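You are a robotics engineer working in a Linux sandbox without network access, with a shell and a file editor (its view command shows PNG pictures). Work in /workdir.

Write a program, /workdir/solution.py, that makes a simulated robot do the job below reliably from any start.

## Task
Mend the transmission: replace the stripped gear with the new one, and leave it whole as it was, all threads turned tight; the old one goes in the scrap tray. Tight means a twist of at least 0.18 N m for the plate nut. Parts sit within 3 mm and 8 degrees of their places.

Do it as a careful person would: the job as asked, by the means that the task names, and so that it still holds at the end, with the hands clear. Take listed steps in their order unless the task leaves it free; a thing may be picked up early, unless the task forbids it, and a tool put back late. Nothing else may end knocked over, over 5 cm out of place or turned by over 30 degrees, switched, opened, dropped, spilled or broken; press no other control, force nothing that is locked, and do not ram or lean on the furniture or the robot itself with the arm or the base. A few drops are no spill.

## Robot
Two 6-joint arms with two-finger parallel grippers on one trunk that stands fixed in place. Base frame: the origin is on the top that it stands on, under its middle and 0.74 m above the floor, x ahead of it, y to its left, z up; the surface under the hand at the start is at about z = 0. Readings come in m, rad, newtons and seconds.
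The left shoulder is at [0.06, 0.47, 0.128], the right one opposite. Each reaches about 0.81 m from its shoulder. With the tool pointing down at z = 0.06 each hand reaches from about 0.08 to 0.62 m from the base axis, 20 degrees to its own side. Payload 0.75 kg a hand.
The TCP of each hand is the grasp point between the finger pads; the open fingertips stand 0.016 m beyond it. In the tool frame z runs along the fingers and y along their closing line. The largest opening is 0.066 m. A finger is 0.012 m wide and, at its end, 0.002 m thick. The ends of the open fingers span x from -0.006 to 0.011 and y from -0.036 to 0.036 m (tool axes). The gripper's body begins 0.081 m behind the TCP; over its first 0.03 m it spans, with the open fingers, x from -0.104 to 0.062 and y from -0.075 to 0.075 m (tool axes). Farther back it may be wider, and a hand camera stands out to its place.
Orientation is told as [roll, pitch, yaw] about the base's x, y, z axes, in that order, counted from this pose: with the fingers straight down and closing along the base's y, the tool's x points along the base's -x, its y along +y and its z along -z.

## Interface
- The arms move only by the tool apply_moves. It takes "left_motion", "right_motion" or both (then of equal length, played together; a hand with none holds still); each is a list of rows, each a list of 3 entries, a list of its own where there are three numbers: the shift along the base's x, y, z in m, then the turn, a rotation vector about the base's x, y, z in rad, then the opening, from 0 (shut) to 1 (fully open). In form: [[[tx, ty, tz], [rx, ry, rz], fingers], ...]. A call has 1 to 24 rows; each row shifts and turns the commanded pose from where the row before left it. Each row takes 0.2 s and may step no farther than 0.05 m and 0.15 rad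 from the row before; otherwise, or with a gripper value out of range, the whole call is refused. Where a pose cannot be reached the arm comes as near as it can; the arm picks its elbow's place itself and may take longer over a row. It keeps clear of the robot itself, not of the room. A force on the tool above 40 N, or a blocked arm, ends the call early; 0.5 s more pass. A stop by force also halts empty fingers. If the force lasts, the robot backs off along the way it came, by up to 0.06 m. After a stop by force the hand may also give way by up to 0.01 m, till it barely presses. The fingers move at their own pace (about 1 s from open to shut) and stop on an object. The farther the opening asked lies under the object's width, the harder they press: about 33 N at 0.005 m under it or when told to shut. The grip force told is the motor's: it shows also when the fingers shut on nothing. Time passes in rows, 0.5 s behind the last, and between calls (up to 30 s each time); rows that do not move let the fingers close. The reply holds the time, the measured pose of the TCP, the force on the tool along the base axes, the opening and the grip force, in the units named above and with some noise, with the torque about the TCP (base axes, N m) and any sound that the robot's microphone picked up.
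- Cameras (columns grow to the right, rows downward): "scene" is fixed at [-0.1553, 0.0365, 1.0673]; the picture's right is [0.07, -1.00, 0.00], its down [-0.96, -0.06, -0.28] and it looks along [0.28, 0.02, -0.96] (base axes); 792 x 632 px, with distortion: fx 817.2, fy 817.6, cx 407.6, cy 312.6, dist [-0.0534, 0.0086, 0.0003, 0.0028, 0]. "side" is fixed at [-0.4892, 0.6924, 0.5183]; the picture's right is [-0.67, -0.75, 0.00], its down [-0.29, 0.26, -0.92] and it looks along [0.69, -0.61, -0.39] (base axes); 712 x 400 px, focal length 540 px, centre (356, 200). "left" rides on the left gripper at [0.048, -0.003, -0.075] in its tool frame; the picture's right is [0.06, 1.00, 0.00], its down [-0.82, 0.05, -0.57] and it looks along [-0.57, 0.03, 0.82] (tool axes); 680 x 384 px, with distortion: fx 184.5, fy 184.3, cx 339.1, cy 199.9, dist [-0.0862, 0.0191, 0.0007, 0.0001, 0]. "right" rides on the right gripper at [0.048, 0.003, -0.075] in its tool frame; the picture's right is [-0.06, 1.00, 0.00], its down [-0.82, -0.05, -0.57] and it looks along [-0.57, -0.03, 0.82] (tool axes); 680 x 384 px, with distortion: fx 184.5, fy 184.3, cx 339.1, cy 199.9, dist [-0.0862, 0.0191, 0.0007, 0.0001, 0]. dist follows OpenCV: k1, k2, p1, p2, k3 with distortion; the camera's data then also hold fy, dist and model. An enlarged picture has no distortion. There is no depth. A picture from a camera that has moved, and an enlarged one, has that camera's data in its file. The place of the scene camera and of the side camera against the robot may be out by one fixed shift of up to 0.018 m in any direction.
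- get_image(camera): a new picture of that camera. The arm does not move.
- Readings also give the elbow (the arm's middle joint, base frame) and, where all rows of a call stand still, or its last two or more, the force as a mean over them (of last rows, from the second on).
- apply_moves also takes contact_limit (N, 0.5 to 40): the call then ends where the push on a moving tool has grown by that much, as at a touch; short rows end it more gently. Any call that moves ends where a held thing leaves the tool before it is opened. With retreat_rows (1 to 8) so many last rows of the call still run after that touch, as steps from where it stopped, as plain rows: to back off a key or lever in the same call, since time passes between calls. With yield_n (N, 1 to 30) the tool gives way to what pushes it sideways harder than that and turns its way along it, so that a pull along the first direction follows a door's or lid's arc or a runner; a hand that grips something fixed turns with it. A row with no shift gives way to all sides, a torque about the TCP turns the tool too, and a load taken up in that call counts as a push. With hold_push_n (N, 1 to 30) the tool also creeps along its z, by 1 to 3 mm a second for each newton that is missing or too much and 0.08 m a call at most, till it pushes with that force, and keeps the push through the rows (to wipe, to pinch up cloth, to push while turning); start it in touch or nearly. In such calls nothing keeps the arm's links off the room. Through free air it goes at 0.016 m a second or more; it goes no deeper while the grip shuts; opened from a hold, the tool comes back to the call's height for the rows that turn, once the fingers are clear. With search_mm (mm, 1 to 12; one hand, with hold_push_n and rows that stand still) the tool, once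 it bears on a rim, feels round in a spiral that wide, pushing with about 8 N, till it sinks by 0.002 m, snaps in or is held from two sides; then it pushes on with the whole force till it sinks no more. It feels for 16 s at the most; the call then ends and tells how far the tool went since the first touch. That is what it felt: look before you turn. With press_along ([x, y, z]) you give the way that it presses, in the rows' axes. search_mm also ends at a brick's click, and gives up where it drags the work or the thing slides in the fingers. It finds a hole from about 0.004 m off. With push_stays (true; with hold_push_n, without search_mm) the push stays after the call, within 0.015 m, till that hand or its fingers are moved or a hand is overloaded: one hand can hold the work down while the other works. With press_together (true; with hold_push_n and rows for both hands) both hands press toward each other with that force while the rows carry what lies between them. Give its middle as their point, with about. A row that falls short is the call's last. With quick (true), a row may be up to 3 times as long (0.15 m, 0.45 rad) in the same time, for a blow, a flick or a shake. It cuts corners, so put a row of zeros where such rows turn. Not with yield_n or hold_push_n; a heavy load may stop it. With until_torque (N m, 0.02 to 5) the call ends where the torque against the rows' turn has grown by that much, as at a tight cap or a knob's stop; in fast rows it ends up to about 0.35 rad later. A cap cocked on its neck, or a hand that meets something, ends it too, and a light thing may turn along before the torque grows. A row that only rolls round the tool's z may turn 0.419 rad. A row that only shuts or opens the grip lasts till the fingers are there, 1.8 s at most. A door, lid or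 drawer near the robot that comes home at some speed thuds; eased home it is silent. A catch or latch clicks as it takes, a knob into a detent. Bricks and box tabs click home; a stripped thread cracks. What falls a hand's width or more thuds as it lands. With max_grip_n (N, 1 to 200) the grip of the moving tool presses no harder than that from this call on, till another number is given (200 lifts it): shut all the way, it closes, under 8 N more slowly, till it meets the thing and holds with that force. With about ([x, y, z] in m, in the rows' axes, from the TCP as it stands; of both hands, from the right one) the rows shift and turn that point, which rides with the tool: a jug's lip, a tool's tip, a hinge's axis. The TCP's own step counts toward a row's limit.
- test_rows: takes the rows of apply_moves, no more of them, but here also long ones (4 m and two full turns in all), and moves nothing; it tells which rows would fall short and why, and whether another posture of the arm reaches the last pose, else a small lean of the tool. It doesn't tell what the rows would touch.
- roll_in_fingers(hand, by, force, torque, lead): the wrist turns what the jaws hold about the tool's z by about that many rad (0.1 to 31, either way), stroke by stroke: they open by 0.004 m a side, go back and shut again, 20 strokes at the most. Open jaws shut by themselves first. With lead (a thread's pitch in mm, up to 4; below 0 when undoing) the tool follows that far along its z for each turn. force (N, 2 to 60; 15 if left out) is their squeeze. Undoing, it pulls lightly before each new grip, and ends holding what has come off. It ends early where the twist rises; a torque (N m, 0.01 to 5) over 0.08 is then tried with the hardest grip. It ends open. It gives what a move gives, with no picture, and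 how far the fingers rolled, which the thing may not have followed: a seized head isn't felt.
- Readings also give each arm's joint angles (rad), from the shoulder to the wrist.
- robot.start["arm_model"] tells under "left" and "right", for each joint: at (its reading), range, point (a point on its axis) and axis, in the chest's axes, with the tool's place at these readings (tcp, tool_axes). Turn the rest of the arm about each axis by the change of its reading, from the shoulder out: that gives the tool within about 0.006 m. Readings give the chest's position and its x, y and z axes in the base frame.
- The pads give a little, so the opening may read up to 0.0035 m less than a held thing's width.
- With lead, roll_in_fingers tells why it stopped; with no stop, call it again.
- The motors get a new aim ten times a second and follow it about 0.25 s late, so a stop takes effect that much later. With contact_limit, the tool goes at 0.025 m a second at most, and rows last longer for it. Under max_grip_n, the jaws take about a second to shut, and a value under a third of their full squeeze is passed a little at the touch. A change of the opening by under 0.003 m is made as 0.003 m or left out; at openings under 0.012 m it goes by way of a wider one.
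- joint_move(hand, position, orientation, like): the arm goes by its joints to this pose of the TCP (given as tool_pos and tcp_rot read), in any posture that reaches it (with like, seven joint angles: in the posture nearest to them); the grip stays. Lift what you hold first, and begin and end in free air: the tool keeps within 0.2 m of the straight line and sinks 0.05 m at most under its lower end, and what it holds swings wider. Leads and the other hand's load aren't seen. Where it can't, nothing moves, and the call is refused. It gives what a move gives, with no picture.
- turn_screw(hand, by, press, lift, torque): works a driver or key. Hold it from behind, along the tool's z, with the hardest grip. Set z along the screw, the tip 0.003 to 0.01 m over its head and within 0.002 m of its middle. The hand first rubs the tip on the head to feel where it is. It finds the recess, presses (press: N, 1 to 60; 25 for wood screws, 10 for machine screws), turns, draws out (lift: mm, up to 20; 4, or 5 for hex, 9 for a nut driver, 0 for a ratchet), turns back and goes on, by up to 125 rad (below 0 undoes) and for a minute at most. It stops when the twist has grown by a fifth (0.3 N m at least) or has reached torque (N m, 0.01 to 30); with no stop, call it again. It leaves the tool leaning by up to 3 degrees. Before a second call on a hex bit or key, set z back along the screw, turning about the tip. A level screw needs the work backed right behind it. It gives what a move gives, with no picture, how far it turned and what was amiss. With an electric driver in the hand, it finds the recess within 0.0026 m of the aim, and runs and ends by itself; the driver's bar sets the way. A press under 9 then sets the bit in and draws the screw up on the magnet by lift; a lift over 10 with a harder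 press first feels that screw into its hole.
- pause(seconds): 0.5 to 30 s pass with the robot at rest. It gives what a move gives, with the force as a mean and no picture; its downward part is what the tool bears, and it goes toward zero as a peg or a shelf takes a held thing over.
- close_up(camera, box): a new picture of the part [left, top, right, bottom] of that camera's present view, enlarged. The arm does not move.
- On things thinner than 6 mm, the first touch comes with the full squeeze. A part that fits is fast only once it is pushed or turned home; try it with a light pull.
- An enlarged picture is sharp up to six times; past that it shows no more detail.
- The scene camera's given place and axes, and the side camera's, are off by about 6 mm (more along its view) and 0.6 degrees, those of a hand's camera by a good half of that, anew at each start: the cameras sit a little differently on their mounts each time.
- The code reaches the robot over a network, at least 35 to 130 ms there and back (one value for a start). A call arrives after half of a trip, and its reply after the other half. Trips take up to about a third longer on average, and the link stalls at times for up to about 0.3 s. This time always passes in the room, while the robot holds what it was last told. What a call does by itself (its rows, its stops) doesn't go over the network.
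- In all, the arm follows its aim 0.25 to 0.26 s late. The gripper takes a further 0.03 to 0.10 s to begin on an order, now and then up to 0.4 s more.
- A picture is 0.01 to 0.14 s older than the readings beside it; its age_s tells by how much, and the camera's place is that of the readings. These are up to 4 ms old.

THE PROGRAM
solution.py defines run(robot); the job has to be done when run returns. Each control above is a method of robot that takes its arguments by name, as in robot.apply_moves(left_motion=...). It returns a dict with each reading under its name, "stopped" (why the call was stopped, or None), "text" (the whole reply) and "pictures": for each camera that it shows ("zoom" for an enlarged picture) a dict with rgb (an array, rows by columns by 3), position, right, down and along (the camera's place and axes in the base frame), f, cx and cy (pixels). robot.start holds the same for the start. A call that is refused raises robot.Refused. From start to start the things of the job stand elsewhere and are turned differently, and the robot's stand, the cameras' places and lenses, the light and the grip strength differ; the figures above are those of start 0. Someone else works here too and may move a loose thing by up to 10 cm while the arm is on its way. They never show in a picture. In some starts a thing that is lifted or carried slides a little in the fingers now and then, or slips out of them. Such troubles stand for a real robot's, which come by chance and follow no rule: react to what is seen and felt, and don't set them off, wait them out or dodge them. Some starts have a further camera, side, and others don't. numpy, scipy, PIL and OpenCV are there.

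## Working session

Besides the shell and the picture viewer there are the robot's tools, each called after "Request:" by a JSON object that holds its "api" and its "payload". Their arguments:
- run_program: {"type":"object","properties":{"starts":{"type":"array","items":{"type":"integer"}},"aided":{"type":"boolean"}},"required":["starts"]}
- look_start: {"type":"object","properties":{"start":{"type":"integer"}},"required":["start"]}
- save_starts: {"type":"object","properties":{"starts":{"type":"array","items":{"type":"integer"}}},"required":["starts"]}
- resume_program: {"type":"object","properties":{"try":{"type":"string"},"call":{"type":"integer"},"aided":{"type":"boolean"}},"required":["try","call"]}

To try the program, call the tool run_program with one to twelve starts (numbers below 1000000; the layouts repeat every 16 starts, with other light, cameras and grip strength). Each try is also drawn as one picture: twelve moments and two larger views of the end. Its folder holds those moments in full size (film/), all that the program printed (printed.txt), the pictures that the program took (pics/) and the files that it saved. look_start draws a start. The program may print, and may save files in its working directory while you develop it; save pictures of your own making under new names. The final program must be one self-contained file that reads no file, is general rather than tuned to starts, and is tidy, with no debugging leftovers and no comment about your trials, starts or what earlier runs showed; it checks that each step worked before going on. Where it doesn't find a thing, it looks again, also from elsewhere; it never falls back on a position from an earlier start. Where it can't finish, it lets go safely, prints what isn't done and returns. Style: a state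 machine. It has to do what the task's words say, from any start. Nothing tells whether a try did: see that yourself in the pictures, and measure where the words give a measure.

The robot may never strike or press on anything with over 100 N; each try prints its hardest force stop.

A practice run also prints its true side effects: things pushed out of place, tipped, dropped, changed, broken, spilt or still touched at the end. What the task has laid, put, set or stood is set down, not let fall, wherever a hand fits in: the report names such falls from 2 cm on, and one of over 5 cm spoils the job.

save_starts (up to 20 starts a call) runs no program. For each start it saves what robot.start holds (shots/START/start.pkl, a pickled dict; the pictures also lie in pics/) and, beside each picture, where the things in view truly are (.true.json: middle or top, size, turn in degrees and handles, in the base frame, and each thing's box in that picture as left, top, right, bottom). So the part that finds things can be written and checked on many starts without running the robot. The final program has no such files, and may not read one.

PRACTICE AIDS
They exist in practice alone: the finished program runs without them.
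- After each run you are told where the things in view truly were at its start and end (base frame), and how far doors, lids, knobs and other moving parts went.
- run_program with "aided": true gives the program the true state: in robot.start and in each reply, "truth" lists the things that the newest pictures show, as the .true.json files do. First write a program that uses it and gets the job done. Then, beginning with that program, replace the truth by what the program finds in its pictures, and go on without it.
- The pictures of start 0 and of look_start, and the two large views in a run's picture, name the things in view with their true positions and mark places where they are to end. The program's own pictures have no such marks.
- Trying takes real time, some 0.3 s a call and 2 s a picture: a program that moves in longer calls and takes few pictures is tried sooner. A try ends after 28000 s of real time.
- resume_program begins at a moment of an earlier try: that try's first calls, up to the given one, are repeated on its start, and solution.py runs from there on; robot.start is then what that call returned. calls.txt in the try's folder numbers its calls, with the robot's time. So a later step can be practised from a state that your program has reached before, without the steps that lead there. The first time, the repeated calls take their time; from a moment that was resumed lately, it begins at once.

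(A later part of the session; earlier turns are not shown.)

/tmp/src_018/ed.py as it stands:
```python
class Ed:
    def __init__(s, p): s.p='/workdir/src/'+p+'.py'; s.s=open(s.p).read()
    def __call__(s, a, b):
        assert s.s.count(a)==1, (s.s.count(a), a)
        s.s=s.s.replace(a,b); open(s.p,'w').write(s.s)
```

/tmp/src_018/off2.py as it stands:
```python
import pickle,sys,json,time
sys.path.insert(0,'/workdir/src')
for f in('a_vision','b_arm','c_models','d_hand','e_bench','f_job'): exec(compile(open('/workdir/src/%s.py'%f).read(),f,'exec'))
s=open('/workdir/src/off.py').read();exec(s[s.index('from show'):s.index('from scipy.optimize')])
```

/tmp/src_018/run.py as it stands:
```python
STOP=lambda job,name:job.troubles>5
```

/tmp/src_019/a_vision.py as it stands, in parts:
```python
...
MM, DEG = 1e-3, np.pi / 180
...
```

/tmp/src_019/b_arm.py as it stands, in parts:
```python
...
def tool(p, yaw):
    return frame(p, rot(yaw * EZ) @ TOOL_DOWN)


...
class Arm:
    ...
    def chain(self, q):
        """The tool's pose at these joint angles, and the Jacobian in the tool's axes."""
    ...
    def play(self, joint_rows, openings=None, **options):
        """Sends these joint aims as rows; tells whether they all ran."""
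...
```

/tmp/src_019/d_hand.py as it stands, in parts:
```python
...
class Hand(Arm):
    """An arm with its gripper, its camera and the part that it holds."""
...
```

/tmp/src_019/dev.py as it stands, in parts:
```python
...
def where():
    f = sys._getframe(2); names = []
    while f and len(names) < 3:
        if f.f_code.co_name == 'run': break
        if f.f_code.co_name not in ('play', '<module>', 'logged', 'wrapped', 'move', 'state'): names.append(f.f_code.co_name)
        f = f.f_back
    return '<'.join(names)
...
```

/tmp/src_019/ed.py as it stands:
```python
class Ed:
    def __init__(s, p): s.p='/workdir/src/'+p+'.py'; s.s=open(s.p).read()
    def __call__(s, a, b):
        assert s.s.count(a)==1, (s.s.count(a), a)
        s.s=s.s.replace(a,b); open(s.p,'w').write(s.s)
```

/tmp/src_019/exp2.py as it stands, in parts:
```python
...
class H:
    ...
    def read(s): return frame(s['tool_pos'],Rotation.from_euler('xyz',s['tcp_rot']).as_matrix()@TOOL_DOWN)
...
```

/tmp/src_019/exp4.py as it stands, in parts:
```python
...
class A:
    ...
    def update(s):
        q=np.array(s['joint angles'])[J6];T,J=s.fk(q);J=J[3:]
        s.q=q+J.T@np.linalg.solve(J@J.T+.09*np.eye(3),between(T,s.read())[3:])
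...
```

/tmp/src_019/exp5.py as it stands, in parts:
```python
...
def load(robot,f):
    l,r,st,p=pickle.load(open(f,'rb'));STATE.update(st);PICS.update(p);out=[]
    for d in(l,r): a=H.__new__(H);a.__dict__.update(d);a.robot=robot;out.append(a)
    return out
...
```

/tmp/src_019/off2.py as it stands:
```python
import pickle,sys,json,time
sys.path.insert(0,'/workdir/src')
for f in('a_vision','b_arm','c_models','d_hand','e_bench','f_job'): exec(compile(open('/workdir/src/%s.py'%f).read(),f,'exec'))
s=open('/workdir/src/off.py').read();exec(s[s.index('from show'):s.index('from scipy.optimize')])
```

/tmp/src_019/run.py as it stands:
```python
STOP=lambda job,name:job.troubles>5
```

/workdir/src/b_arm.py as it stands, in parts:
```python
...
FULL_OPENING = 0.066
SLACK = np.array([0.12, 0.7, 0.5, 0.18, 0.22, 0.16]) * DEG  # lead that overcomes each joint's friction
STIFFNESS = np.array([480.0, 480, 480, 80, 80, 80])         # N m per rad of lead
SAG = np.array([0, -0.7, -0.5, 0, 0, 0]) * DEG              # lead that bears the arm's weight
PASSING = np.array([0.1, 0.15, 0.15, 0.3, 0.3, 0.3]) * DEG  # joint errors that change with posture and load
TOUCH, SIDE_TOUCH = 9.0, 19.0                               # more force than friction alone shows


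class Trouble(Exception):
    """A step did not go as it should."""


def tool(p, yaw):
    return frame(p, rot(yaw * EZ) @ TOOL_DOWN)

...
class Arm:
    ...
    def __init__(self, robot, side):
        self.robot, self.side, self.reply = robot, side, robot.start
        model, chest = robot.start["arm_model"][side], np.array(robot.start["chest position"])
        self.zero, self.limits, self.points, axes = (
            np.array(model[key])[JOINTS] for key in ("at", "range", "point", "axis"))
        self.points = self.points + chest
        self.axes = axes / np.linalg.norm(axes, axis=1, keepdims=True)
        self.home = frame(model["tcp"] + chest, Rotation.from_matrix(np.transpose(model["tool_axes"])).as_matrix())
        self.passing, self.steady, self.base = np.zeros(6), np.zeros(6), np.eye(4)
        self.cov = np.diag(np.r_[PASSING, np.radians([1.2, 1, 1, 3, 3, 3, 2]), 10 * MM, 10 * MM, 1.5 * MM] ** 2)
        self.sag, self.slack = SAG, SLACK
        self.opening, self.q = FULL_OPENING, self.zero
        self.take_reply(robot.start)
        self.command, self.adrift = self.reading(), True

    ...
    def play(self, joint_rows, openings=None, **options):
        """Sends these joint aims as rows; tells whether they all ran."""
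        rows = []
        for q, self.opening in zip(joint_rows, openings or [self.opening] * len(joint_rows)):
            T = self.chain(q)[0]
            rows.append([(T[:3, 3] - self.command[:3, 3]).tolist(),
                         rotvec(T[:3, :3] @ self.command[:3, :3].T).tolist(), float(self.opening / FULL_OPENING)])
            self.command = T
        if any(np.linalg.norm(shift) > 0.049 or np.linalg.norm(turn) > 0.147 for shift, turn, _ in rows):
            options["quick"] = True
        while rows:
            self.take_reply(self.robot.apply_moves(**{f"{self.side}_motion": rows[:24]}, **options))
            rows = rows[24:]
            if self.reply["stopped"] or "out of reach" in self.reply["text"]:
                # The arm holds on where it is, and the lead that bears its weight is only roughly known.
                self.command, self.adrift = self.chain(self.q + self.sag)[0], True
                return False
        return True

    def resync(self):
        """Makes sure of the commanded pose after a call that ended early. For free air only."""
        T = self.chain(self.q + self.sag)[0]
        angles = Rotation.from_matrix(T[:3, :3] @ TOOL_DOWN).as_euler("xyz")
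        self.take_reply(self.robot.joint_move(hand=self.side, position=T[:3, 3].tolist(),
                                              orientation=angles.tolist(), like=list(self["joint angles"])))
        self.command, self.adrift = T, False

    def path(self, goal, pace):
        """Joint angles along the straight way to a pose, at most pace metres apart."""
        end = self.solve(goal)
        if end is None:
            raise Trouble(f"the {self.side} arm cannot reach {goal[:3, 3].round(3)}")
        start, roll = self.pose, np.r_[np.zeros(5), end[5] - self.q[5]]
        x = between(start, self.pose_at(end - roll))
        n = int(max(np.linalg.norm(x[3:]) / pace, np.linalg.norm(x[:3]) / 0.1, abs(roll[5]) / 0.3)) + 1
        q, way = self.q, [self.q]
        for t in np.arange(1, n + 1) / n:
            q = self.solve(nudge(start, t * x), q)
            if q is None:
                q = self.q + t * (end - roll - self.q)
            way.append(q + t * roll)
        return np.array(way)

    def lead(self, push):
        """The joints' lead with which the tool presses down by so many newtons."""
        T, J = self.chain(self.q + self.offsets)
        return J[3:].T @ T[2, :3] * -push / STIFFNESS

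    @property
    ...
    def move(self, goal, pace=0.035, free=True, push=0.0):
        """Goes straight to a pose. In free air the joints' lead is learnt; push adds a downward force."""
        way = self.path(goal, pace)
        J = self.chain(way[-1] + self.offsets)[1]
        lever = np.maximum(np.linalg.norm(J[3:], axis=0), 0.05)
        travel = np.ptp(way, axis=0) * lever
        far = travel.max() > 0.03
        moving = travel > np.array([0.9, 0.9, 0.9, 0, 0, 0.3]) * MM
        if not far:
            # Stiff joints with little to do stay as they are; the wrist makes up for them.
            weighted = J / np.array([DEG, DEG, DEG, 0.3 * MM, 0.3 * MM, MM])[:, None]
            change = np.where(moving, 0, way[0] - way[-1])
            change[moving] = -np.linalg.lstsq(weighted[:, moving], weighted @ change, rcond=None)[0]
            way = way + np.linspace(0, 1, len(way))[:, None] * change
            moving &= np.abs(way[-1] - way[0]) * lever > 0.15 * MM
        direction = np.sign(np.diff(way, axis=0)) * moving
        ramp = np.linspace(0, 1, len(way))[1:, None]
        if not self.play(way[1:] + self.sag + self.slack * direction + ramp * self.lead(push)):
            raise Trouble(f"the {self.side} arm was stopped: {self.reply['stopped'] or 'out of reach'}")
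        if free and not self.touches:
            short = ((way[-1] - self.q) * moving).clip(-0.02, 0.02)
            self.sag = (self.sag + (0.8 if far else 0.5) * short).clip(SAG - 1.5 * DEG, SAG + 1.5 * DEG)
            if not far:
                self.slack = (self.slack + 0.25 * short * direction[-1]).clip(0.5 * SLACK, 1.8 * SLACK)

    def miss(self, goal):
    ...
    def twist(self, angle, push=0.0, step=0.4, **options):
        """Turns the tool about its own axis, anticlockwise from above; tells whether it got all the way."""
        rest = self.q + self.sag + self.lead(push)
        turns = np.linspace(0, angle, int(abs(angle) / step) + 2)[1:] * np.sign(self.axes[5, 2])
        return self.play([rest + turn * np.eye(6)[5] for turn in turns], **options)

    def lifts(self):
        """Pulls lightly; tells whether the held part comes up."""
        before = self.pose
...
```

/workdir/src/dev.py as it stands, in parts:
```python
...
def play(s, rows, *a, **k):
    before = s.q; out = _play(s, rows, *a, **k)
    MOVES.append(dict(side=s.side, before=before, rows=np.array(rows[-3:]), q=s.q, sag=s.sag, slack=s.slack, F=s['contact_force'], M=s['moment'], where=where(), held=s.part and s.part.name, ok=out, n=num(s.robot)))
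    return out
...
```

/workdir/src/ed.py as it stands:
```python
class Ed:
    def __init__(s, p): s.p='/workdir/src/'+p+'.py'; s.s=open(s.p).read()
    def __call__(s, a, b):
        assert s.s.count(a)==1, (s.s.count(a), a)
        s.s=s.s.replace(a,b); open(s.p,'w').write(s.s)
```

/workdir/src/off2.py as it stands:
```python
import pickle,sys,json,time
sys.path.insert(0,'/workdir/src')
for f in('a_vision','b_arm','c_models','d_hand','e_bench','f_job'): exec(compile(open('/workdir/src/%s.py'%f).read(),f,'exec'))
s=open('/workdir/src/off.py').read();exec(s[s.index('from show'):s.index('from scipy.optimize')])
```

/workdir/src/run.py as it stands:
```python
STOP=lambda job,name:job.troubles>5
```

```bash
cd /workdir && cat > /tmp/e3.py <<'E'
exec(open('/workdir/src/ed.py').read())
rep=Ed('b_arm')
rep('''SLACK = np.array([0.12, 0.7, 0.5, 0.18, 0.22, 0.16]) * DEG  # lead that overcomes each joint's friction
STIFFNESS = np.array([480.0, 480, 480, 80, 80, 80])         # N m per rad of lead
SAG = np.array([0, -0.7, -0.5, 0, 0, 0]) * DEG              # lead that bears the arm's weight
PASSING = np.array([0.1, 0.15, 0.15, 0.3, 0.3, 0.3]) * DEG  # joint errors that change with posture and load
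TOUCH, SIDE_TOUCH = 9.0, 19.0                               # more force than friction alone shows
''','''TOUCH, SIDE_TOUCH = 9.0, 19.0                            # more force than friction alone shows
PASSING = np.radians([0.1, 0.15, 0.15, 0.3, 0.3, 0.3])   # joint errors that change with posture and load

# A soft joint needs its aim to lead it: to bear the arm's weight (sag) and to overcome its friction
# (slack). Both have a fixed part and a part that grows with each metre of lever.
SAG = np.radians([[0, 0.5, 0.1, 0, 0, 0], [0, 3.1, 2, 0, 0, 0]])
SLACK = np.radians([[0.14, 0.3, 0.42, 0.14, 0.22, 0.16], [0, 1, 0, 0, 0, 0]])
STIFFNESS = np.array([480.0, 480, 480, 80, 80, 80])      # N m per rad of lead
''')
rep("self.sag, self.slack = SAG, SLACK\n","self.drift, self.friction = np.zeros(6), np.ones(6)\n")
rep("self.command, self.adrift = self.chain(self.q + self.sag)[0], True","self.command, self.adrift = self.chain(self.rest)[0], True")
rep('''        T = self.chain(self.q + self.sag)[0]
        angles''','''        self.drift = np.zeros(6)
        T = self.chain(self.rest)[0]
        angles''')
rep('''    def lead(self, push):
        """The joints' lead with which the tool presses down by so many newtons."""
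        T, J = self.chain(self.q + self.offsets)
        return J[3:].T @ T[2, :3] * -push / STIFFNESS
''','''    def lever(self, q):
        """How fast each joint lifts the tool."""
        T, J = self.chain(q + self.offsets)
        return J[3:].T @ T[2, :3]

    def aims(self, q, direction=0, push=0.0):
        """The aims that bring joints moving in this direction to q, and press down there with so many newtons."""
        lever = self.lever(q)
        slack = self.friction * (SLACK[0] + SLACK[1] * np.abs(lever))
        return q + self.drift + SAG[0] + SAG[1] * lever + slack * direction - push * lever / STIFFNESS

    @property
    def rest(self):
        return self.aims(self.q)
''')
rep('''        ramp = np.linspace(0, 1, len(way))[1:, None]
        if not self.play(way[1:] + self.sag + self.slack * direction + ramp * self.lead(push)):
''','''        if not self.play(list(map(self.aims, way[1:], direction, np.linspace(0, push, len(way))[1:]))):
''')
rep('''            self.sag = (self.sag + (0.8 if far else 0.5) * short).clip(SAG - 1.5 * DEG, SAG + 1.5 * DEG)
            if not far:
                self.slack = (self.slack + 0.25 * short * direction[-1]).clip(0.5 * SLACK, 1.8 * SLACK)
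''','''            self.drift = (self.drift + (0.3 if far else 0.5) * short).clip(-1.5 * DEG, 1.5 * DEG)
            if not far:
                self.friction = (self.friction + 0.15 * short * direction[-1] / SLACK.sum(0)).clip(0.6, 1.6)
''')
rep("rest = self.q + self.sag + self.lead(push)\n        turns","rest = self.aims(self.q, push=push)\n        turns")
rep('''        rest = self.q + self.sag
        for push in range(12, 80, 6):
            if not self.play([rest + self.lead(push)] * 2) or "snap" in self.reply["text"] or self.pushed > force:
                break
        self.play([rest] * 3)
''','''        q = self.q
        for push in range(12, 80, 6):
            if not self.play([self.aims(q, push=push)] * 2) or "snap" in self.reply["text"] or self.pushed > force:
                break
        self.play([self.aims(q)] * 3)
''')
rep("rest = self.q + self.sag + self.lead(push)\n        self.play([rest + min","rest = self.aims(self.q, push=push)\n        self.play([rest + min")
rep('''        rest = self.q + self.sag
        self.play([rest] * 4,''','''        self.play([self.rest] * 4,''')
rep=Ed('dev')
rep("sag=s.sag, slack=s.slack,","drift=s.drift, friction=s.friction, adrift=s.adrift,")
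E
python3 /tmp/e3.py; grep -n "\.sag\|\.slack\|lead(" src/[a-f]_*.py
cat > /tmp/lead2.py <<'E'
# which learning gains predict the leads best (offline, on logged moves)
exec(open('/workdir/src/off2.py').read())
np.set_printoptions(suppress=True,linewidth=200,precision=2)
R=[]
for r in ['019_start3','019_start13','019_start14','019_start7','019_start8','019_start12']:
  M=pickle.load(open('runs/%s/moves.pkl'%r,'rb'))
  pics,states=pickle.load(open('runs/%s/states.pkl'%r,'rb')); S=pickle.loads(states[3])
  log=open('runs/%s/log.txt'%r).read().split('\n')
  for side in ('left','right'):
    h=Hand.__new__(Hand);h.__dict__.update(S['hands'][side])
    res=[int(l.split()[0]) for l in log if ' %s resync'%side[0] in l]
    seq=[]
    for x in M:
        if x['side']!=side: continue
        if res and x['n']>res[0]: seq.append(None); res.pop(0)
        if x['ok'] and x['where'].startswith(('settle','travel','rise','pick_up','grip_on','next_stroke','calibrate','scrap','fit','set_down')) and abs(x['F'][2])<7:
            J=h.chain(x['q'])[1]; lev=np.maximum(np.linalg.norm(J[3:],axis=0),0.05); mv=x['q']-x['before']
            prev=x['rows'][-2] if len(x['rows'])>1 else None
            d=np.sign(mv); 
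            if prev is not None: d=np.where(np.sign(x['rows'][-1]-prev)==d,d,0)
            d=d*(abs(mv)>0.1*DEG)
            seq.append((x['rows'][-1]-x['q'],d,h.lever(x['q']),(abs(mv)*lev).max()>0.03,x['rows'][-1]-(prev if prev is not None else x['before']),x['sag']+0,x['slack']+0))
    R.append(seq)
def sim(gf,gs,gk,SAG=SAG,SLACK=SLACK):
    E=[];EF=[]
    for seq in R:
        drift=np.zeros(6);fr=np.ones(6)
        for s in seq:
            if s is None: drift=np.zeros(6);continue
            lead,d,X,far=s[:4]
            e=(lead-(drift+SAG[0]+SAG[1]*X+fr*(SLACK[0]+SLACK[1]*abs(X))*d))
            (EF if far else E).append(np.where(d!=0,e,np.nan))
            e=(e*(d!=0)).clip(-.02,.02)
            drift=drift+(gf if far else gs)*e
            if not far: fr=(fr+gk*e*d/SLACK.sum(0)).clip(.6,1.6)
    return np.nanmean(np.abs(E),0)/DEG,np.nanmean(np.abs(EF),0)/DEG
for gf in (0,.15,.3,.5,.8):
  for gs,gk in ((.3,.1),(.5,.15),(.5,0),(.7,.15)):
    print(gf,gs,gk,*sim(gf,gs,gk))
print('no posture',*sim(.8,.5,.25,np.radians([[0,-.7,-.5,0,0,0],[0]*6]),np.radians([[.12,.7,.5,.18,.22,.16],[0]*6])))
for k in (.6,.8,1,1.2):
    print('slack',k,*sim(.3,.5,.0,SAG,SLACK*k))
for k in (.6,.8,1,1.2):
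    print('sag',k,*sim(.3,.5,.1,SAG*k,SLACK))
E
python3 /tmp/lead2.py
```

```text
0 0.3 0.1 [0.22 0.27 0.31 0.14 0.24 0.29] [0.24 0.28 0.35 0.11 0.27 0.29]
0 0.5 0.15 [0.22 0.26 0.3  0.15 0.24 0.29] [0.24 0.3  0.36 0.12 0.28 0.3 ]
0 0.5 0 [0.21 0.26 0.3  0.15 0.24 0.31] [0.24 0.3  0.35 0.13 0.28 0.29]
0 0.7 0.15 [0.22 0.26 0.3  0.15 0.25 0.3 ] [0.24 0.31 0.37 0.12 0.29 0.31]
0.15 0.3 0.1 [0.19 0.23 0.26 0.13 0.22 0.27] [0.22 0.26 0.33 0.11 0.26 0.26]
0.15 0.5 0.15 [0.19 0.22 0.26 0.14 0.22 0.27] [0.22 0.27 0.33 0.11 0.27 0.27]
0.15 0.5 0 [0.18 0.22 0.26 0.14 0.22 0.29] [0.22 0.27 0.33 0.12 0.27 0.27]
0.15 0.7 0.15 [0.19 0.22 0.27 0.14 0.23 0.28] [0.23 0.28 0.34 0.12 0.27 0.28]
0.3 0.3 0.1 [0.18 0.21 0.25 0.13 0.21 0.28] [0.22 0.25 0.32 0.11 0.25 0.26]
0.3 0.5 0.15 [0.17 0.2  0.24 0.13 0.21 0.27] [0.22 0.26 0.32 0.11 0.26 0.27]
0.3 0.5 0 [0.17 0.2  0.24 0.14 0.21 0.29] [0.22 0.26 0.32 0.12 0.26 0.27]
0.3 0.7 0.15 [0.18 0.2  0.25 0.14 0.22 0.27] [0.22 0.26 0.33 0.12 0.27 0.28]
0.5 0.3 0.1 [0.17 0.2  0.24 0.13 0.21 0.28] [0.22 0.25 0.31 0.11 0.25 0.26]
0.5 0.5 0.15 [0.16 0.19 0.24 0.13 0.21 0.28] [0.22 0.25 0.32 0.11 0.25 0.27]
0.5 0.5 0 [0.16 0.19 0.23 0.14 0.21 0.3 ] [0.22 0.25 0.31 0.12 0.26 0.27]
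0.5 0.7 0.15 [0.17 0.2  0.24 0.14 0.22 0.27] [0.22 0.25 0.32 0.12 0.26 0.28]
0.8 0.3 0.1 [0.16 0.2  0.25 0.13 0.22 0.29] [0.23 0.26 0.32 0.12 0.26 0.28]
0.8 0.5 0.15 [0.16 0.2  0.24 0.13 0.22 0.28] [0.23 0.26 0.33 0.12 0.26 0.28]
0.8 0.5 0 [0.16 0.2  0.24 0.14 0.22 0.31] [0.23 0.26 0.32 0.14 0.26 0.28]
0.8 0.7 0.15 [0.16 0.2  0.24 0.14 0.22 0.28] [0.23 0.26 0.33 0.12 0.26 0.29]
no posture [0.16 0.26 0.25 0.14 0.22 0.29] [0.23 0.44 0.33 0.14 0.26 0.28]
slack 0.6 [0.17 0.3  0.28 0.13 0.21 0.27] [0.22 0.32 0.37 0.11 0.27 0.27]
slack 0.8 [0.17 0.23 0.25 0.13 0.21 0.28] [0.22 0.26 0.33 0.11 0.26 0.27]
slack 1 [0.17 0.2  0.24 0.14 0.21 0.29] [0.22 0.26 0.32 0.12 0.26 0.27]
slack 1.2 [0.18 0.23 0.25 0.15 0.22 0.31] [0.22 0.3  0.32 0.14 0.26 0.27]
sag 0.6 [0.17 0.22 0.24 0.13 0.21 0.27] [0.22 0.29 0.32 0.11 0.26 0.27]
sag 0.8 [0.17 0.21 0.24 0.13 0.21 0.27] [0.22 0.27 0.32 0.11 0.26 0.27]
sag 1 [0.17 0.2  0.24 0.13 0.21 0.27] [0.22 0.26 0.32 0.11 0.26 0.27]
sag 1.2 [0.17 0.2  0.24 0.13 0.21 0.27] [0.22 0.26 0.32 0.11 0.26 0.27]
```

```bash
cd /workdir && python3 - <<'E'
exec(open('/workdir/src/ed.py').read())
rep=Ed('b_arm')
rep("(self.drift + (0.3 if far else 0.5) * short)","(self.drift + 0.5 * short)")
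E
./mk.sh src/run.py
```

```text
1744 solution.py
```

Request:
{"api": "run_program", "payload": {"starts": [17,18,20,21,25,26,27,31,40,44]}}

```text
start 17: the program ran to its end; ended at 1135 s after 855 calls; force stops 0; side effects: none; picture: runs/020_start17/film.png
truly, at the start (base frame, m): new gear middle [0.131, 0.242, 0.006], turned -10.0 degrees; output gear middle [0.14, 0.036, 0.09], turned -90.0 degrees; bearing plate middle [0.14, 0.06, 0.112], turned -90.0 degrees; output pulley middle [0.14, 0.036, 0.126], turned -90.0 degrees; plate nut middle [0.14, 0.146, 0.127], turned -90.0 degrees; plate nut middle [0.14, -0.026, 0.127], turned -90.0 degrees; shaft keeper middle [0.14, 0.036, 0.144], turned -90.0 degrees; stripped gear middle [0.14, 0.074, 0.076], turned -90.0 degrees; scrap tray top [0.225, -0.22, 0.004], turned -90.0 degrees; leaflet middle [0.292, 0.328, 0.133], turned -90.0 degrees; scrap tray middle [0.225, -0.22, 0.013], turned -90.0 degrees; pine blank middle [0.4, -0.24, 0.01], turned 91.0 degrees; cordless driver middle [0.533, 0.188, 0.028], turned 90.0 degrees; pine blank middle [0.4, -0.35, 0.01], turned 83.0 degrees; drill battery pack middle [0.61, 0.165, 0.039], turned 90.0 degrees
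truly, at the end (base frame, m): new gear middle [0.14, 0.073, 0.076], turned -90.0 degrees; output gear middle [0.14, 0.036, 0.09], turned -90.0 degrees; bearing plate middle [0.14, 0.06, 0.112], turned -90.0 degrees; output pulley middle [0.14, 0.036, 0.126], turned -90.0 degrees; plate nut middle [0.14, 0.146, 0.127], turned 41.0 degrees; plate nut middle [0.14, -0.026, 0.127], turned 1.0 degrees; shaft keeper middle [0.14, 0.036, 0.144], turned -16.0 degrees; stripped gear middle [0.224, -0.219, 0.01], turned 139.0 degrees; scrap tray top [0.226, -0.219, 0.004], turned -90.0 degrees; leaflet middle [0.292, 0.328, 0.133], turned -90.0 degrees; scrap tray middle [0.226, -0.219, 0.013], turned -90.0 degrees; pine blank middle [0.4, -0.35, 0.01], turned 83.0 degrees; pine blank middle [0.4, -0.24, 0.01], turned 91.0 degrees; parts bin middle [0.207, -0.675, 0.045], turned 145.0 degrees; cordless driver trigger middle [0.496, 0.187, 0.028], slid to -0.0 (shut 0.0, open 0.007)
truly, parts that move: cordless driver trigger slides from 0 (shut) to 7 (open) mm: -0 at the start, -0 to -0 on the way, -0 at the end
pick_up: the spacer is not where it lay
The transmission is mended and the stripped gear lies in the scrap tray.
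calls 856 real 1077 s

start 18: the program ran to its end; ended at 1139 s after 840 calls; force stops 0; side effects: none; picture: runs/020_start18/film.png
truly, at the start (base frame, m): new gear middle [0.023, 0.311, 0.006], turned -24.0 degrees; brass pinion middle [0.14, 0.074, 0.094], turned -90.0 degrees; output gear middle [0.14, 0.036, 0.09], turned -90.0 degrees; bearing plate middle [0.14, 0.06, 0.112], turned -90.0 degrees; output pulley middle [0.14, 0.036, 0.126], turned -90.0 degrees; plate nut middle [0.14, 0.146, 0.127], turned -90.0 degrees; plate nut middle [0.14, -0.026, 0.127], turned -90.0 degrees; shaft keeper middle [0.14, 0.036, 0.144], turned -90.0 degrees; stripped gear middle [0.14, 0.074, 0.076], turned -90.0 degrees; scrap tray top [0.225, -0.22, 0.004], turned -90.0 degrees; leaflet middle [0.284, 0.321, 0.133], turned -91.0 degrees; scrap tray middle [0.225, -0.22, 0.013], turned -90.0 degrees; pine blank middle [0.4, -0.24, 0.01], turned 91.0 degrees; driver chuck middle [0.45, 0.281, 0.028], turned to 0.0 degrees (shut 0.0, open 360.0); cordless driver trigger middle [0.496, 0.187, 0.028], slid to -0.0 (shut 0.0, open 0.007); wood screw middle [0.57, -0.09, 0.076], turned to 0.0 degrees (shut 0.0, open 3240.0)
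truly, at the end (base frame, m): new gear middle [0.14, 0.074, 0.076], turned -30.0 degrees; brass pinion middle [0.14, 0.074, 0.094], turned -90.0 degrees; output gear middle [0.14, 0.036, 0.09], turned -90.0 degrees; bearing plate middle [0.14, 0.06, 0.112], turned -90.0 degrees; output pulley middle [0.14, 0.035, 0.126], turned -89.0 degrees; plate nut middle [0.14, 0.146, 0.127], turned 168.0 degrees; plate nut middle [0.14, -0.026, 0.127], turned 17.0 degrees; shaft keeper middle [0.14, 0.036, 0.144], turned 0.0 degrees; stripped gear middle [0.226, -0.217, 0.01], turned 111.0 degrees; scrap tray top [0.226, -0.219, 0.004], turned -90.0 degrees; leaflet middle [0.284, 0.321, 0.133], turned -91.0 degrees; scrap tray middle [0.226, -0.219, 0.013], turned -90.0 degrees; pine blank middle [0.4, -0.35, 0.01], turned 83.0 degrees; pine blank middle [0.4, -0.24, 0.01], turned 91.0 degrees; wood block middle [0.177, -0.666, 0.023], turned -125.0 degrees; parts bin middle [0.207, -0.675, 0.045], turned 145.0 degrees
truly, parts that move: driver chuck turns from 0 (shut) to 360 (open) degrees: 0 at the start, 0 to 0 on the way, 0 at the end; cordless driver trigger slides from 0 (shut) to 7 (open) mm: -0 at the start, -0 to -0 on the way, -0 at the end; wood screw turns from 0 (shut) to 3240 (open) degrees: 0 at the start, 0 to 0 on the way, 0 at the end
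pick_up: the spacer is not where it lay
The transmission is mended and the stripped gear lies in the scrap tray.
calls 841 real 1140 s

start 20: the program ran to its end; ended at 1124 s after 850 calls; force stops 0; side effects: none; picture: runs/020_start20/film.png
truly, at the start (base frame, m): lower sleeve middle [0.14, 0.036, 0.077], turned -90.0 degrees; new gear middle [0.075, 0.309, 0.006], turned 80.0 degrees; brass pinion middle [0.14, 0.074, 0.094], turned -90.0 degrees; output gear middle [0.14, 0.036, 0.09], turned -90.0 degrees; bearing plate middle [0.14, 0.06, 0.112], turned -90.0 degrees; output pulley middle [0.14, 0.036, 0.126], turned -90.0 degrees; plate nut middle [0.14, 0.146, 0.127], turned -90.0 degrees; plate nut middle [0.14, -0.026, 0.127], turned -90.0 degrees; shaft keeper middle [0.14, 0.036, 0.144], turned -90.0 degrees; stripped gear middle [0.14, 0.074, 0.076], turned -90.0 degrees; scrap tray top [0.225, -0.22, 0.004], turned -90.0 degrees; leaflet middle [0.298, 0.283, 0.133], turned -88.0 degrees; scrap tray middle [0.225, -0.22, 0.013], turned -90.0 degrees; cordless driver middle [0.533, 0.188, 0.028], turned 90.0 degrees; pine blank middle [0.4, -0.24, 0.01], turned 91.0 degrees; wood screw middle [0.57, -0.09, 0.076], turned to 0.0 degrees (shut 0.0, open 3240.0)
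truly, at the end (base frame, m): lower sleeve middle [0.14, 0.036, 0.077], turned -90.0 degrees; new gear middle [0.14, 0.074, 0.076], turned 90.0 degrees; brass pinion middle [0.14, 0.074, 0.094], turned -90.0 degrees; output gear middle [0.14, 0.036, 0.09], turned -90.0 degrees; bearing plate middle [0.14, 0.06, 0.112], turned -90.0 degrees; output pulley middle [0.14, 0.036, 0.126], turned -90.0 degrees; plate nut middle [0.14, 0.146, 0.127], turned 155.0 degrees; plate nut middle [0.14, -0.026, 0.127], turned 25.0 degrees; shaft keeper middle [0.14, 0.036, 0.144], turned -74.0 degrees; stripped gear middle [0.226, -0.219, 0.01], turned 138.0 degrees; scrap tray top [0.226, -0.219, 0.004], turned -90.0 degrees; leaflet middle [0.298, 0.283, 0.133], turned -88.0 degrees; scrap tray middle [0.226, -0.219, 0.013], turned -90.0 degrees; pine blank middle [0.4, -0.35, 0.01], turned 83.0 degrees; pine blank middle [0.4, -0.24, 0.01], turned 91.0 degrees
truly, parts that move: wood screw turns from 0 (shut) to 3240 (open) degrees: 0 at the start, 0 to 0 on the way, 0 at the end; cordless driver trigger slides from 0 (shut) to 7 (open) mm: -0 at the start, -0 to -0 on the way, -0 at the end
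fit: the left arm was stopped: stopped in row 5 (left hand): the held thing left the tool; the commanded pose is now the measured one
pick_up: the right arm was stopped: stopped in row 4 (right hand): the held thing left the tool; the commanded pose is now the measured one
The transmission is mended and the stripped gear lies in the scrap tray.
calls 851 real 1131 s

start 21: the program ran to its end; ended at 1072 s after 777 calls; force stops 0; side effects: none; picture: runs/020_start21/film.png
truly, at the start (base frame, m): new gear middle [0.008, 0.297, 0.006], turned -91.0 degrees; brass pinion middle [0.14, 0.074, 0.094], turned -90.0 degrees; output gear middle [0.14, 0.036, 0.09], turned -90.0 degrees; bearing plate middle [0.14, 0.06, 0.112], turned -90.0 degrees; output pulley middle [0.14, 0.036, 0.126], turned -90.0 degrees; plate nut middle [0.14, 0.146, 0.127], turned -90.0 degrees; plate nut middle [0.14, -0.026, 0.127], turned -90.0 degrees; shaft keeper middle [0.14, 0.036, 0.144], turned -90.0 degrees; stripped gear middle [0.14, 0.074, 0.076], turned -90.0 degrees; scrap tray top [0.225, -0.22, 0.004], turned -90.0 degrees; leaflet middle [0.299, 0.317, 0.133], turned -89.0 degrees; scrap tray middle [0.225, -0.22, 0.013], turned -90.0 degrees; pine blank middle [0.4, -0.24, 0.01], turned 91.0 degrees; cordless driver middle [0.533, 0.187, 0.028], turned 90.0 degrees; driver chuck middle [0.45, 0.281, 0.028], turned to 0.0 degrees (shut 0.0, open 360.0); wood screw middle [0.57, -0.09, 0.076], turned to 0.0 degrees (shut 0.0, open 3240.0)
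truly, at the end (base frame, m): new gear middle [0.14, 0.074, 0.076], turned -90.0 degrees; brass pinion middle [0.14, 0.074, 0.094], turned -90.0 degrees; output gear middle [0.14, 0.036, 0.09], turned -90.0 degrees; bearing plate middle [0.14, 0.06, 0.112], turned -90.0 degrees; output pulley middle [0.14, 0.036, 0.126], turned -90.0 degrees; plate nut middle [0.14, 0.146, 0.127], turned 132.0 degrees; plate nut middle [0.14, -0.026, 0.127], turned 17.0 degrees; shaft keeper middle [0.14, 0.036, 0.144], turned -114.0 degrees; stripped gear middle [0.226, -0.22, 0.01], turned 148.0 degrees; scrap tray top [0.225, -0.22, 0.004], turned -90.0 degrees; leaflet middle [0.299, 0.317, 0.133], turned -89.0 degrees; scrap tray middle [0.225, -0.22, 0.013], turned -90.0 degrees; pine blank middle [0.4, -0.35, 0.01], turned 83.0 degrees; pine blank middle [0.4, -0.24, 0.01], turned 91.0 degrees; driver chuck middle [0.45, 0.281, 0.028], turned to 0.0 degrees (shut 0.0, open 360.0); parts bin middle [0.207, -0.675, 0.045], turned 145.0 degrees
truly, parts that move: driver chuck turns from 0 (shut) to 360 (open) degrees: 0 at the start, 0 to 0 on the way, 0 at the end; wood screw turns from 0 (shut) to 3240 (open) degrees: 0 at the start, 0 to 0 on the way, 0 at the end; cordless driver trigger slides from 0 (shut) to 7 (open) mm: -0 at the start, -0 to -0 on the way, -0 at the end
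check_grasp: the left nut slipped out
The transmission is mended and the stripped gear lies in the scrap tray.
calls 778 real 1009 s

start 25: the program ran to its end; ended at 1106 s after 828 calls; force stops 0; side effects: none; picture: runs/020_start25/film.png
truly, at the start (base frame, m): lower sleeve middle [0.14, 0.036, 0.077], turned -90.0 degrees; new gear middle [0.009, 0.259, 0.006], turned 140.0 degrees; brass pinion middle [0.14, 0.074, 0.094], turned -90.0 degrees; output gear middle [0.14, 0.036, 0.09], turned -90.0 degrees; bearing plate middle [0.14, 0.06, 0.112], turned -90.0 degrees; output pulley middle [0.14, 0.036, 0.126], turned -90.0 degrees; plate nut middle [0.14, 0.146, 0.127], turned -90.0 degrees; plate nut middle [0.14, -0.026, 0.127], turned -90.0 degrees; shaft keeper middle [0.14, 0.036, 0.144], turned -90.0 degrees; stripped gear middle [0.14, 0.074, 0.076], turned -90.0 degrees; scrap tray top [0.225, -0.22, 0.004], turned -90.0 degrees; leaflet middle [0.293, 0.345, 0.133], turned -89.0 degrees; scrap tray middle [0.225, -0.22, 0.013], turned -90.0 degrees; pine blank middle [0.4, -0.24, 0.01], turned 91.0 degrees; driver chuck middle [0.45, 0.281, 0.028], turned to 0.0 degrees (shut 0.0, open 360.0); cordless driver middle [0.533, 0.187, 0.028], turned 90.0 degrees
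truly, at the end (base frame, m): lower sleeve middle [0.14, 0.036, 0.077], turned -90.0 degrees; new gear middle [0.14, 0.074, 0.076], turned 150.0 degrees; brass pinion middle [0.14, 0.073, 0.094], turned -90.0 degrees; output gear middle [0.14, 0.036, 0.09], turned -90.0 degrees; bearing plate middle [0.139, 0.059, 0.112], turned -90.0 degrees; output pulley middle [0.14, 0.036, 0.126], turned -90.0 degrees; plate nut middle [0.14, 0.146, 0.127], turned 151.0 degrees; plate nut middle [0.14, -0.026, 0.127], turned 8.0 degrees; shaft keeper middle [0.14, 0.036, 0.144], turned 0.0 degrees; stripped gear middle [0.223, -0.221, 0.01], turned 109.0 degrees; scrap tray top [0.223, -0.222, 0.004], turned -90.0 degrees; leaflet middle [0.293, 0.345, 0.133], turned -89.0 degrees; scrap tray middle [0.223, -0.222, 0.013], turned -90.0 degrees; pine blank middle [0.4, -0.35, 0.01], turned 83.0 degrees; pine blank middle [0.4, -0.24, 0.01], turned 91.0 degrees; driver chuck middle [0.45, 0.281, 0.028], turned to 0.0 degrees (shut 0.0, open 360.0)
truly, parts that move: driver chuck turns from 0 (shut) to 360 (open) degrees: 0 at the start, 0 to 0 on the way, 0 at the end; wood screw turns from 0 (shut) to 3240 (open) degrees: 0 at the start, 0 to 0 on the way, 0 at the end; wood screw turns from 0 (shut) to 3240 (open) degrees: 0 at the start, 0 to 0 on the way, 0 at the end; cordless driver trigger slides from 0 (shut) to 7 (open) mm: -0 at the start, -0 to -0 on the way, -0 at the end; wood screw turns from 0 (shut) to 3240 (open) degrees: 0 at the start, 0 to 0 on the way, 0 at the end
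The transmission is mended and the stripped gear lies in the scrap tray.
calls 829 real 1111 s

start 26: the program ran to its end; ended at 1095 s after 812 calls; force stops 0; side effects: none; picture: runs/020_start26/film.png
truly, at the start (base frame, m): new gear middle [-0.006, 0.241, 0.006], turned 58.0 degrees; brass pinion middle [0.14, 0.074, 0.094], turned -90.0 degrees; output gear middle [0.14, 0.036, 0.09], turned -90.0 degrees; bearing plate middle [0.14, 0.06, 0.112], turned -90.0 degrees; output pulley middle [0.14, 0.036, 0.126], turned -90.0 degrees; plate nut middle [0.14, 0.146, 0.127], turned -90.0 degrees; plate nut middle [0.14, -0.026, 0.127], turned -90.0 degrees; shaft keeper middle [0.14, 0.036, 0.144], turned -90.0 degrees; stripped gear middle [0.14, 0.074, 0.076], turned -90.0 degrees; scrap tray top [0.225, -0.22, 0.004], turned -90.0 degrees; leaflet middle [0.29, 0.339, 0.133], turned -86.0 degrees; pine blank middle [0.4, -0.35, 0.01], turned 83.0 degrees; cordless driver trigger middle [0.496, 0.187, 0.028], slid to -0.0 (shut 0.0, open 0.007); driver chuck middle [0.45, 0.281, 0.028], turned to 0.0 degrees (shut 0.0, open 360.0); cordless driver middle [0.533, 0.187, 0.028], turned 90.0 degrees; wood block middle [0.226, -0.7, 0.039], turned -125.0 degrees
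truly, at the end (base frame, m): new gear middle [0.14, 0.074, 0.076], turned 30.0 degrees; brass pinion middle [0.14, 0.074, 0.094], turned -90.0 degrees; output gear middle [0.14, 0.036, 0.09], turned -90.0 degrees; bearing plate middle [0.139, 0.059, 0.112], turned -90.0 degrees; output pulley middle [0.14, 0.036, 0.126], turned -90.0 degrees; plate nut middle [0.14, 0.146, 0.127], turned 161.0 degrees; plate nut middle [0.14, -0.026, 0.127], turned 30.0 degrees; shaft keeper middle [0.14, 0.036, 0.144], turned -75.0 degrees; stripped gear middle [0.223, -0.22, 0.01], turned 107.0 degrees; scrap tray top [0.222, -0.224, 0.004], turned -90.0 degrees; leaflet middle [0.29, 0.339, 0.133], turned -86.0 degrees; scrap tray middle [0.222, -0.224, 0.013], turned -90.0 degrees; pine blank middle [0.4, -0.35, 0.01], turned 83.0 degrees; pine blank middle [0.4, -0.24, 0.01], turned 91.0 degrees; driver chuck middle [0.45, 0.281, 0.028], turned to 0.0 degrees (shut 0.0, open 360.0); wood block middle [0.177, -0.666, 0.023], turned -125.0 degrees
truly, parts that move: cordless driver trigger slides from 0 (shut) to 7 (open) mm: -0 at the start, -0 to -0 on the way, -0 at the end; driver chuck turns from 0 (shut) to 360 (open) degrees: 0 at the start, 0 to 0 on the way, 0 at the end; wood screw turns from 0 (shut) to 3240 (open) degrees: 0 at the start, 0 to 0 on the way, 0 at the end; wood screw turns from 0 (shut) to 3240 (open) degrees: 0 at the start, 0 to 0 on the way, 0 at the end; wood screw turns from 0 (shut) to 3240 (open) degrees: 0 at the start, 0 to 0 on the way, 0 at the end
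The transmission is mended and the stripped gear lies in the scrap tray.
calls 813 real 1059 s

start 27: the program ran to its end; ended at 1139 s after 825 calls; force stops 0; side effects: none; picture: runs/020_start27/film.png
truly, at the start (base frame, m): new gear middle [0.006, 0.294, 0.006], turned -174.0 degrees; brass pinion middle [0.14, 0.074, 0.094], turned -90.0 degrees; output gear middle [0.14, 0.036, 0.09], turned -90.0 degrees; bearing plate middle [0.14, 0.06, 0.112], turned -90.0 degrees; output pulley middle [0.14, 0.036, 0.126], turned -90.0 degrees; plate nut middle [0.14, 0.146, 0.127], turned -90.0 degrees; plate nut middle [0.14, -0.026, 0.127], turned -90.0 degrees; shaft keeper middle [0.14, 0.036, 0.144], turned -90.0 degrees; stripped gear middle [0.14, 0.074, 0.076], turned -90.0 degrees; scrap tray top [0.225, -0.22, 0.004], turned -90.0 degrees; leaflet middle [0.309, 0.335, 0.133], turned -90.0 degrees; scrap tray middle [0.225, -0.22, 0.013], turned -90.0 degrees; pine blank middle [0.4, -0.24, 0.01], turned 91.0 degrees; driver chuck middle [0.45, 0.281, 0.028], turned to 0.0 degrees (shut 0.0, open 360.0); cordless driver middle [0.533, 0.188, 0.028], turned 90.0 degrees; wood screw middle [0.57, -0.21, 0.076], turned to 0.0 degrees (shut 0.0, open 3240.0)
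truly, at the end (base frame, m): new gear middle [0.14, 0.074, 0.076], turned -150.0 degrees; brass pinion middle [0.14, 0.074, 0.094], turned -90.0 degrees; output gear middle [0.14, 0.036, 0.09], turned -90.0 degrees; bearing plate middle [0.14, 0.06, 0.112], turned -90.0 degrees; output pulley middle [0.14, 0.036, 0.126], turned -90.0 degrees; plate nut middle [0.14, 0.146, 0.127], turned 156.0 degrees; plate nut middle [0.14, -0.026, 0.127], turned 54.0 degrees; shaft keeper middle [0.14, 0.036, 0.144], turned -89.0 degrees; stripped gear middle [0.225, -0.22, 0.01], turned 111.0 degrees; scrap tray top [0.226, -0.219, 0.004], turned -90.0 degrees; leaflet middle [0.309, 0.335, 0.133], turned -90.0 degrees; scrap tray middle [0.226, -0.219, 0.013], turned -90.0 degrees; pine blank middle [0.4, -0.35, 0.01], turned 83.0 degrees; pine blank middle [0.4, -0.24, 0.01], turned 91.0 degrees; cordless driver trigger middle [0.496, 0.187, 0.028], slid to -0.0 (shut 0.0, open 0.007); parts bin middle [0.207, -0.675, 0.045], turned 145.0 degrees
truly, parts that move: driver chuck turns from 0 (shut) to 360 (open) degrees: 0 at the start, 0 to 0 on the way, 0 at the end; wood screw turns from 0 (shut) to 3240 (open) degrees: 0 at the start, 0 to 0 on the way, 0 at the end; cordless driver trigger slides from 0 (shut) to 7 (open) mm: -0 at the start, -0 to -0 on the way, -0 at the end
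The transmission is mended and the stripped gear lies in the scrap tray.
calls 826 real 1093 s

start 31: the program ran to its end; ended at 1171 s after 873 calls; force stops 0; side effects: none; picture: runs/020_start31/film.png
truly, at the start (base frame, m): lower sleeve middle [0.14, 0.036, 0.077], turned -90.0 degrees; new gear middle [0.027, 0.19, 0.006], turned -70.0 degrees; brass pinion middle [0.14, 0.074, 0.094], turned -90.0 degrees; output gear middle [0.14, 0.036, 0.09], turned -90.0 degrees; bearing plate middle [0.14, 0.06, 0.112], turned -90.0 degrees; output pulley middle [0.14, 0.036, 0.126], turned -90.0 degrees; plate nut middle [0.14, 0.146, 0.127], turned -90.0 degrees; plate nut middle [0.14, -0.026, 0.127], turned -90.0 degrees; shaft keeper middle [0.14, 0.036, 0.144], turned -90.0 degrees; stripped gear middle [0.14, 0.074, 0.076], turned -90.0 degrees; scrap tray top [0.225, -0.22, 0.004], turned -90.0 degrees; leaflet middle [0.301, 0.257, 0.133], turned -90.0 degrees; scrap tray middle [0.225, -0.22, 0.013], turned -90.0 degrees; pine blank middle [0.4, -0.24, 0.01], turned 91.0 degrees; cordless driver middle [0.533, 0.188, 0.028], turned 90.0 degrees; wood screw middle [0.57, -0.21, 0.076], turned to 0.0 degrees (shut 0.0, open 3240.0)
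truly, at the end (base frame, m): lower sleeve middle [0.14, 0.036, 0.077], turned -90.0 degrees; new gear middle [0.14, 0.074, 0.076], turned -30.0 degrees; brass pinion middle [0.14, 0.074, 0.094], turned -90.0 degrees; output gear middle [0.14, 0.036, 0.09], turned -90.0 degrees; bearing plate middle [0.14, 0.061, 0.112], turned -90.0 degrees; output pulley middle [0.14, 0.036, 0.126], turned -90.0 degrees; plate nut middle [0.14, 0.146, 0.127], turned 150.0 degrees; plate nut middle [0.14, -0.026, 0.127], turned 30.0 degrees; shaft keeper middle [0.14, 0.036, 0.144], turned -78.0 degrees; stripped gear middle [0.224, -0.221, 0.01], turned 148.0 degrees; scrap tray top [0.225, -0.22, 0.004], turned -90.0 degrees; leaflet middle [0.301, 0.257, 0.133], turned -90.0 degrees; scrap tray middle [0.225, -0.22, 0.013], turned -90.0 degrees; pine blank middle [0.4, -0.35, 0.01], turned 83.0 degrees; pine blank middle [0.4, -0.24, 0.01], turned 91.0 degrees; parts bin middle [0.207, -0.675, 0.045], turned 145.0 degrees
truly, parts that move: wood screw turns from 0 (shut) to 3240 (open) degrees: 0 at the start, 0 to 0 on the way, 0 at the end
fit: the right arm was stopped: stopped in row 5 (right hand): the held thing left the tool; the commanded pose is now the measured one
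fit: the plate sits badly in the fingers
pick_up: the right nut is not where it lay
The transmission is mended and the stripped gear lies in the scrap tray.
calls 874 real 1200 s

start 40: the program ran to its end; ended at 1175 s after 858 calls; force stops 0; side effects: none; picture: runs/020_start40/film.png
truly, at the start (base frame, m): lower sleeve middle [0.14, 0.036, 0.077], turned -90.0 degrees; new gear middle [0.067, 0.325, 0.006], turned 55.0 degrees; brass pinion middle [0.14, 0.074, 0.094], turned -90.0 degrees; output gear middle [0.14, 0.036, 0.09], turned -90.0 degrees; bearing plate middle [0.14, 0.06, 0.112], turned -90.0 degrees; output pulley middle [0.14, 0.036, 0.126], turned -90.0 degrees; plate nut middle [0.14, 0.146, 0.127], turned -90.0 degrees; plate nut middle [0.14, -0.026, 0.127], turned -90.0 degrees; shaft keeper middle [0.14, 0.036, 0.144], turned -90.0 degrees; stripped gear middle [0.14, 0.074, 0.076], turned -90.0 degrees; scrap tray top [0.225, -0.22, 0.004], turned -90.0 degrees; leaflet middle [0.291, 0.326, 0.133], turned -89.0 degrees; scrap tray middle [0.225, -0.22, 0.013], turned -90.0 degrees; pine blank middle [0.4, -0.24, 0.01], turned 91.0 degrees; driver chuck middle [0.45, 0.281, 0.028], turned to 0.0 degrees (shut 0.0, open 360.0); cordless driver middle [0.533, 0.188, 0.028], turned 90.0 degrees
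truly, at the end (base frame, m): lower sleeve middle [0.14, 0.036, 0.077], turned -90.0 degrees; new gear middle [0.14, 0.074, 0.076], turned 30.0 degrees; brass pinion middle [0.14, 0.074, 0.094], turned -90.0 degrees; output gear middle [0.14, 0.036, 0.09], turned -90.0 degrees; bearing plate middle [0.139, 0.059, 0.112], turned -90.0 degrees; output pulley middle [0.14, 0.035, 0.126], turned -89.0 degrees; plate nut middle [0.14, 0.146, 0.127], turned 149.0 degrees; plate nut middle [0.14, -0.026, 0.127], turned 44.0 degrees; shaft keeper middle [0.14, 0.036, 0.144], turned -69.0 degrees; stripped gear middle [0.226, -0.22, 0.01], turned 143.0 degrees; scrap tray top [0.226, -0.218, 0.004], turned -90.0 degrees; leaflet middle [0.291, 0.326, 0.133], turned -89.0 degrees; scrap tray middle [0.226, -0.218, 0.013], turned -90.0 degrees; pine blank middle [0.4, -0.35, 0.01], turned 83.0 degrees; pine blank middle [0.4, -0.24, 0.01], turned 91.0 degrees; driver chuck middle [0.45, 0.281, 0.028], turned to 0.0 degrees (shut 0.0, open 360.0)
truly, parts that move: driver chuck turns from 0 (shut) to 360 (open) degrees: 0 at the start, 0 to 0 on the way, 0 at the end; wood screw turns from 0 (shut) to 3240 (open) degrees: 0 at the start, 0 to 0 on the way, 0 at the end; cordless driver trigger slides from 0 (shut) to 7 (open) mm: -0 at the start, -0 to -0 on the way, -0 at the end
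lift_off: the right arm was stopped: stopped in row 1 (right hand): the held thing left the tool; the commanded pose is now the measured one
The transmission is mended and the stripped gear lies in the scrap tray.
calls 859 real 1144 s

start 44: the program ran to its end; ended at 1150 s after 866 calls; force stops 0; side effects: none; picture: runs/020_start44/film.png
truly, at the start (base frame, m): new gear middle [0.101, 0.264, 0.006], turned 128.0 degrees; brass pinion middle [0.14, 0.074, 0.094], turned -90.0 degrees; output gear middle [0.14, 0.036, 0.09], turned -90.0 degrees; bearing plate middle [0.14, 0.06, 0.112], turned -90.0 degrees; output pulley middle [0.14, 0.036, 0.126], turned -90.0 degrees; plate nut middle [0.14, 0.146, 0.127], turned -90.0 degrees; plate nut middle [0.14, -0.026, 0.127], turned -90.0 degrees; shaft keeper middle [0.14, 0.036, 0.144], turned -90.0 degrees; stripped gear middle [0.14, 0.074, 0.076], turned -90.0 degrees; scrap tray top [0.231, -0.002, 0.004], turned 93.0 degrees; leaflet middle [0.295, 0.298, 0.133], turned -91.0 degrees; driver chuck middle [0.45, 0.281, 0.028], turned to 0.0 degrees (shut 0.0, open 360.0); pine blank middle [0.4, -0.35, 0.01], turned 83.0 degrees; cordless driver middle [0.533, 0.187, 0.028], turned 90.0 degrees; wood block middle [0.226, -0.7, 0.039], turned -125.0 degrees; parts bin middle [0.207, -0.675, 0.045], turned 145.0 degrees
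truly, at the end (base frame, m): lower sleeve middle [0.14, 0.036, 0.077], turned -90.0 degrees; new gear middle [0.14, 0.073, 0.076], turned -150.0 degrees; brass pinion middle [0.14, 0.073, 0.094], turned 30.0 degrees; output gear middle [0.14, 0.036, 0.09], turned -90.0 degrees; bearing plate middle [0.14, 0.06, 0.112], turned -90.0 degrees; output pulley middle [0.14, 0.036, 0.126], turned -90.0 degrees; plate nut middle [0.14, 0.146, 0.127], turned 154.0 degrees; plate nut middle [0.14, -0.026, 0.127], turned 28.0 degrees; shaft keeper middle [0.14, 0.036, 0.144], turned -91.0 degrees; stripped gear middle [0.232, 0.002, 0.01], turned -32.0 degrees; scrap tray top [0.231, -0.002, 0.004], turned 93.0 degrees; leaflet middle [0.295, 0.298, 0.133], turned -91.0 degrees; pine blank middle [0.4, -0.35, 0.01], turned 83.0 degrees; pine blank middle [0.4, -0.24, 0.01], turned 91.0 degrees; scrap tray middle [0.231, -0.002, 0.013], turned 93.0 degrees; wood block middle [0.177, -0.666, 0.023], turned -125.0 degrees
truly, parts that move: driver chuck turns from 0 (shut) to 360 (open) degrees: 0 at the start, 0 to 0 on the way, 0 at the end; wood screw turns from 0 (shut) to 3240 (open) degrees: 0 at the start, 0 to 0 on the way, 0 at the end
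pick_up: the pinion is not where it lay
The transmission is mended and the stripped gear lies in the scrap tray.
calls 867 real 1091 s
```

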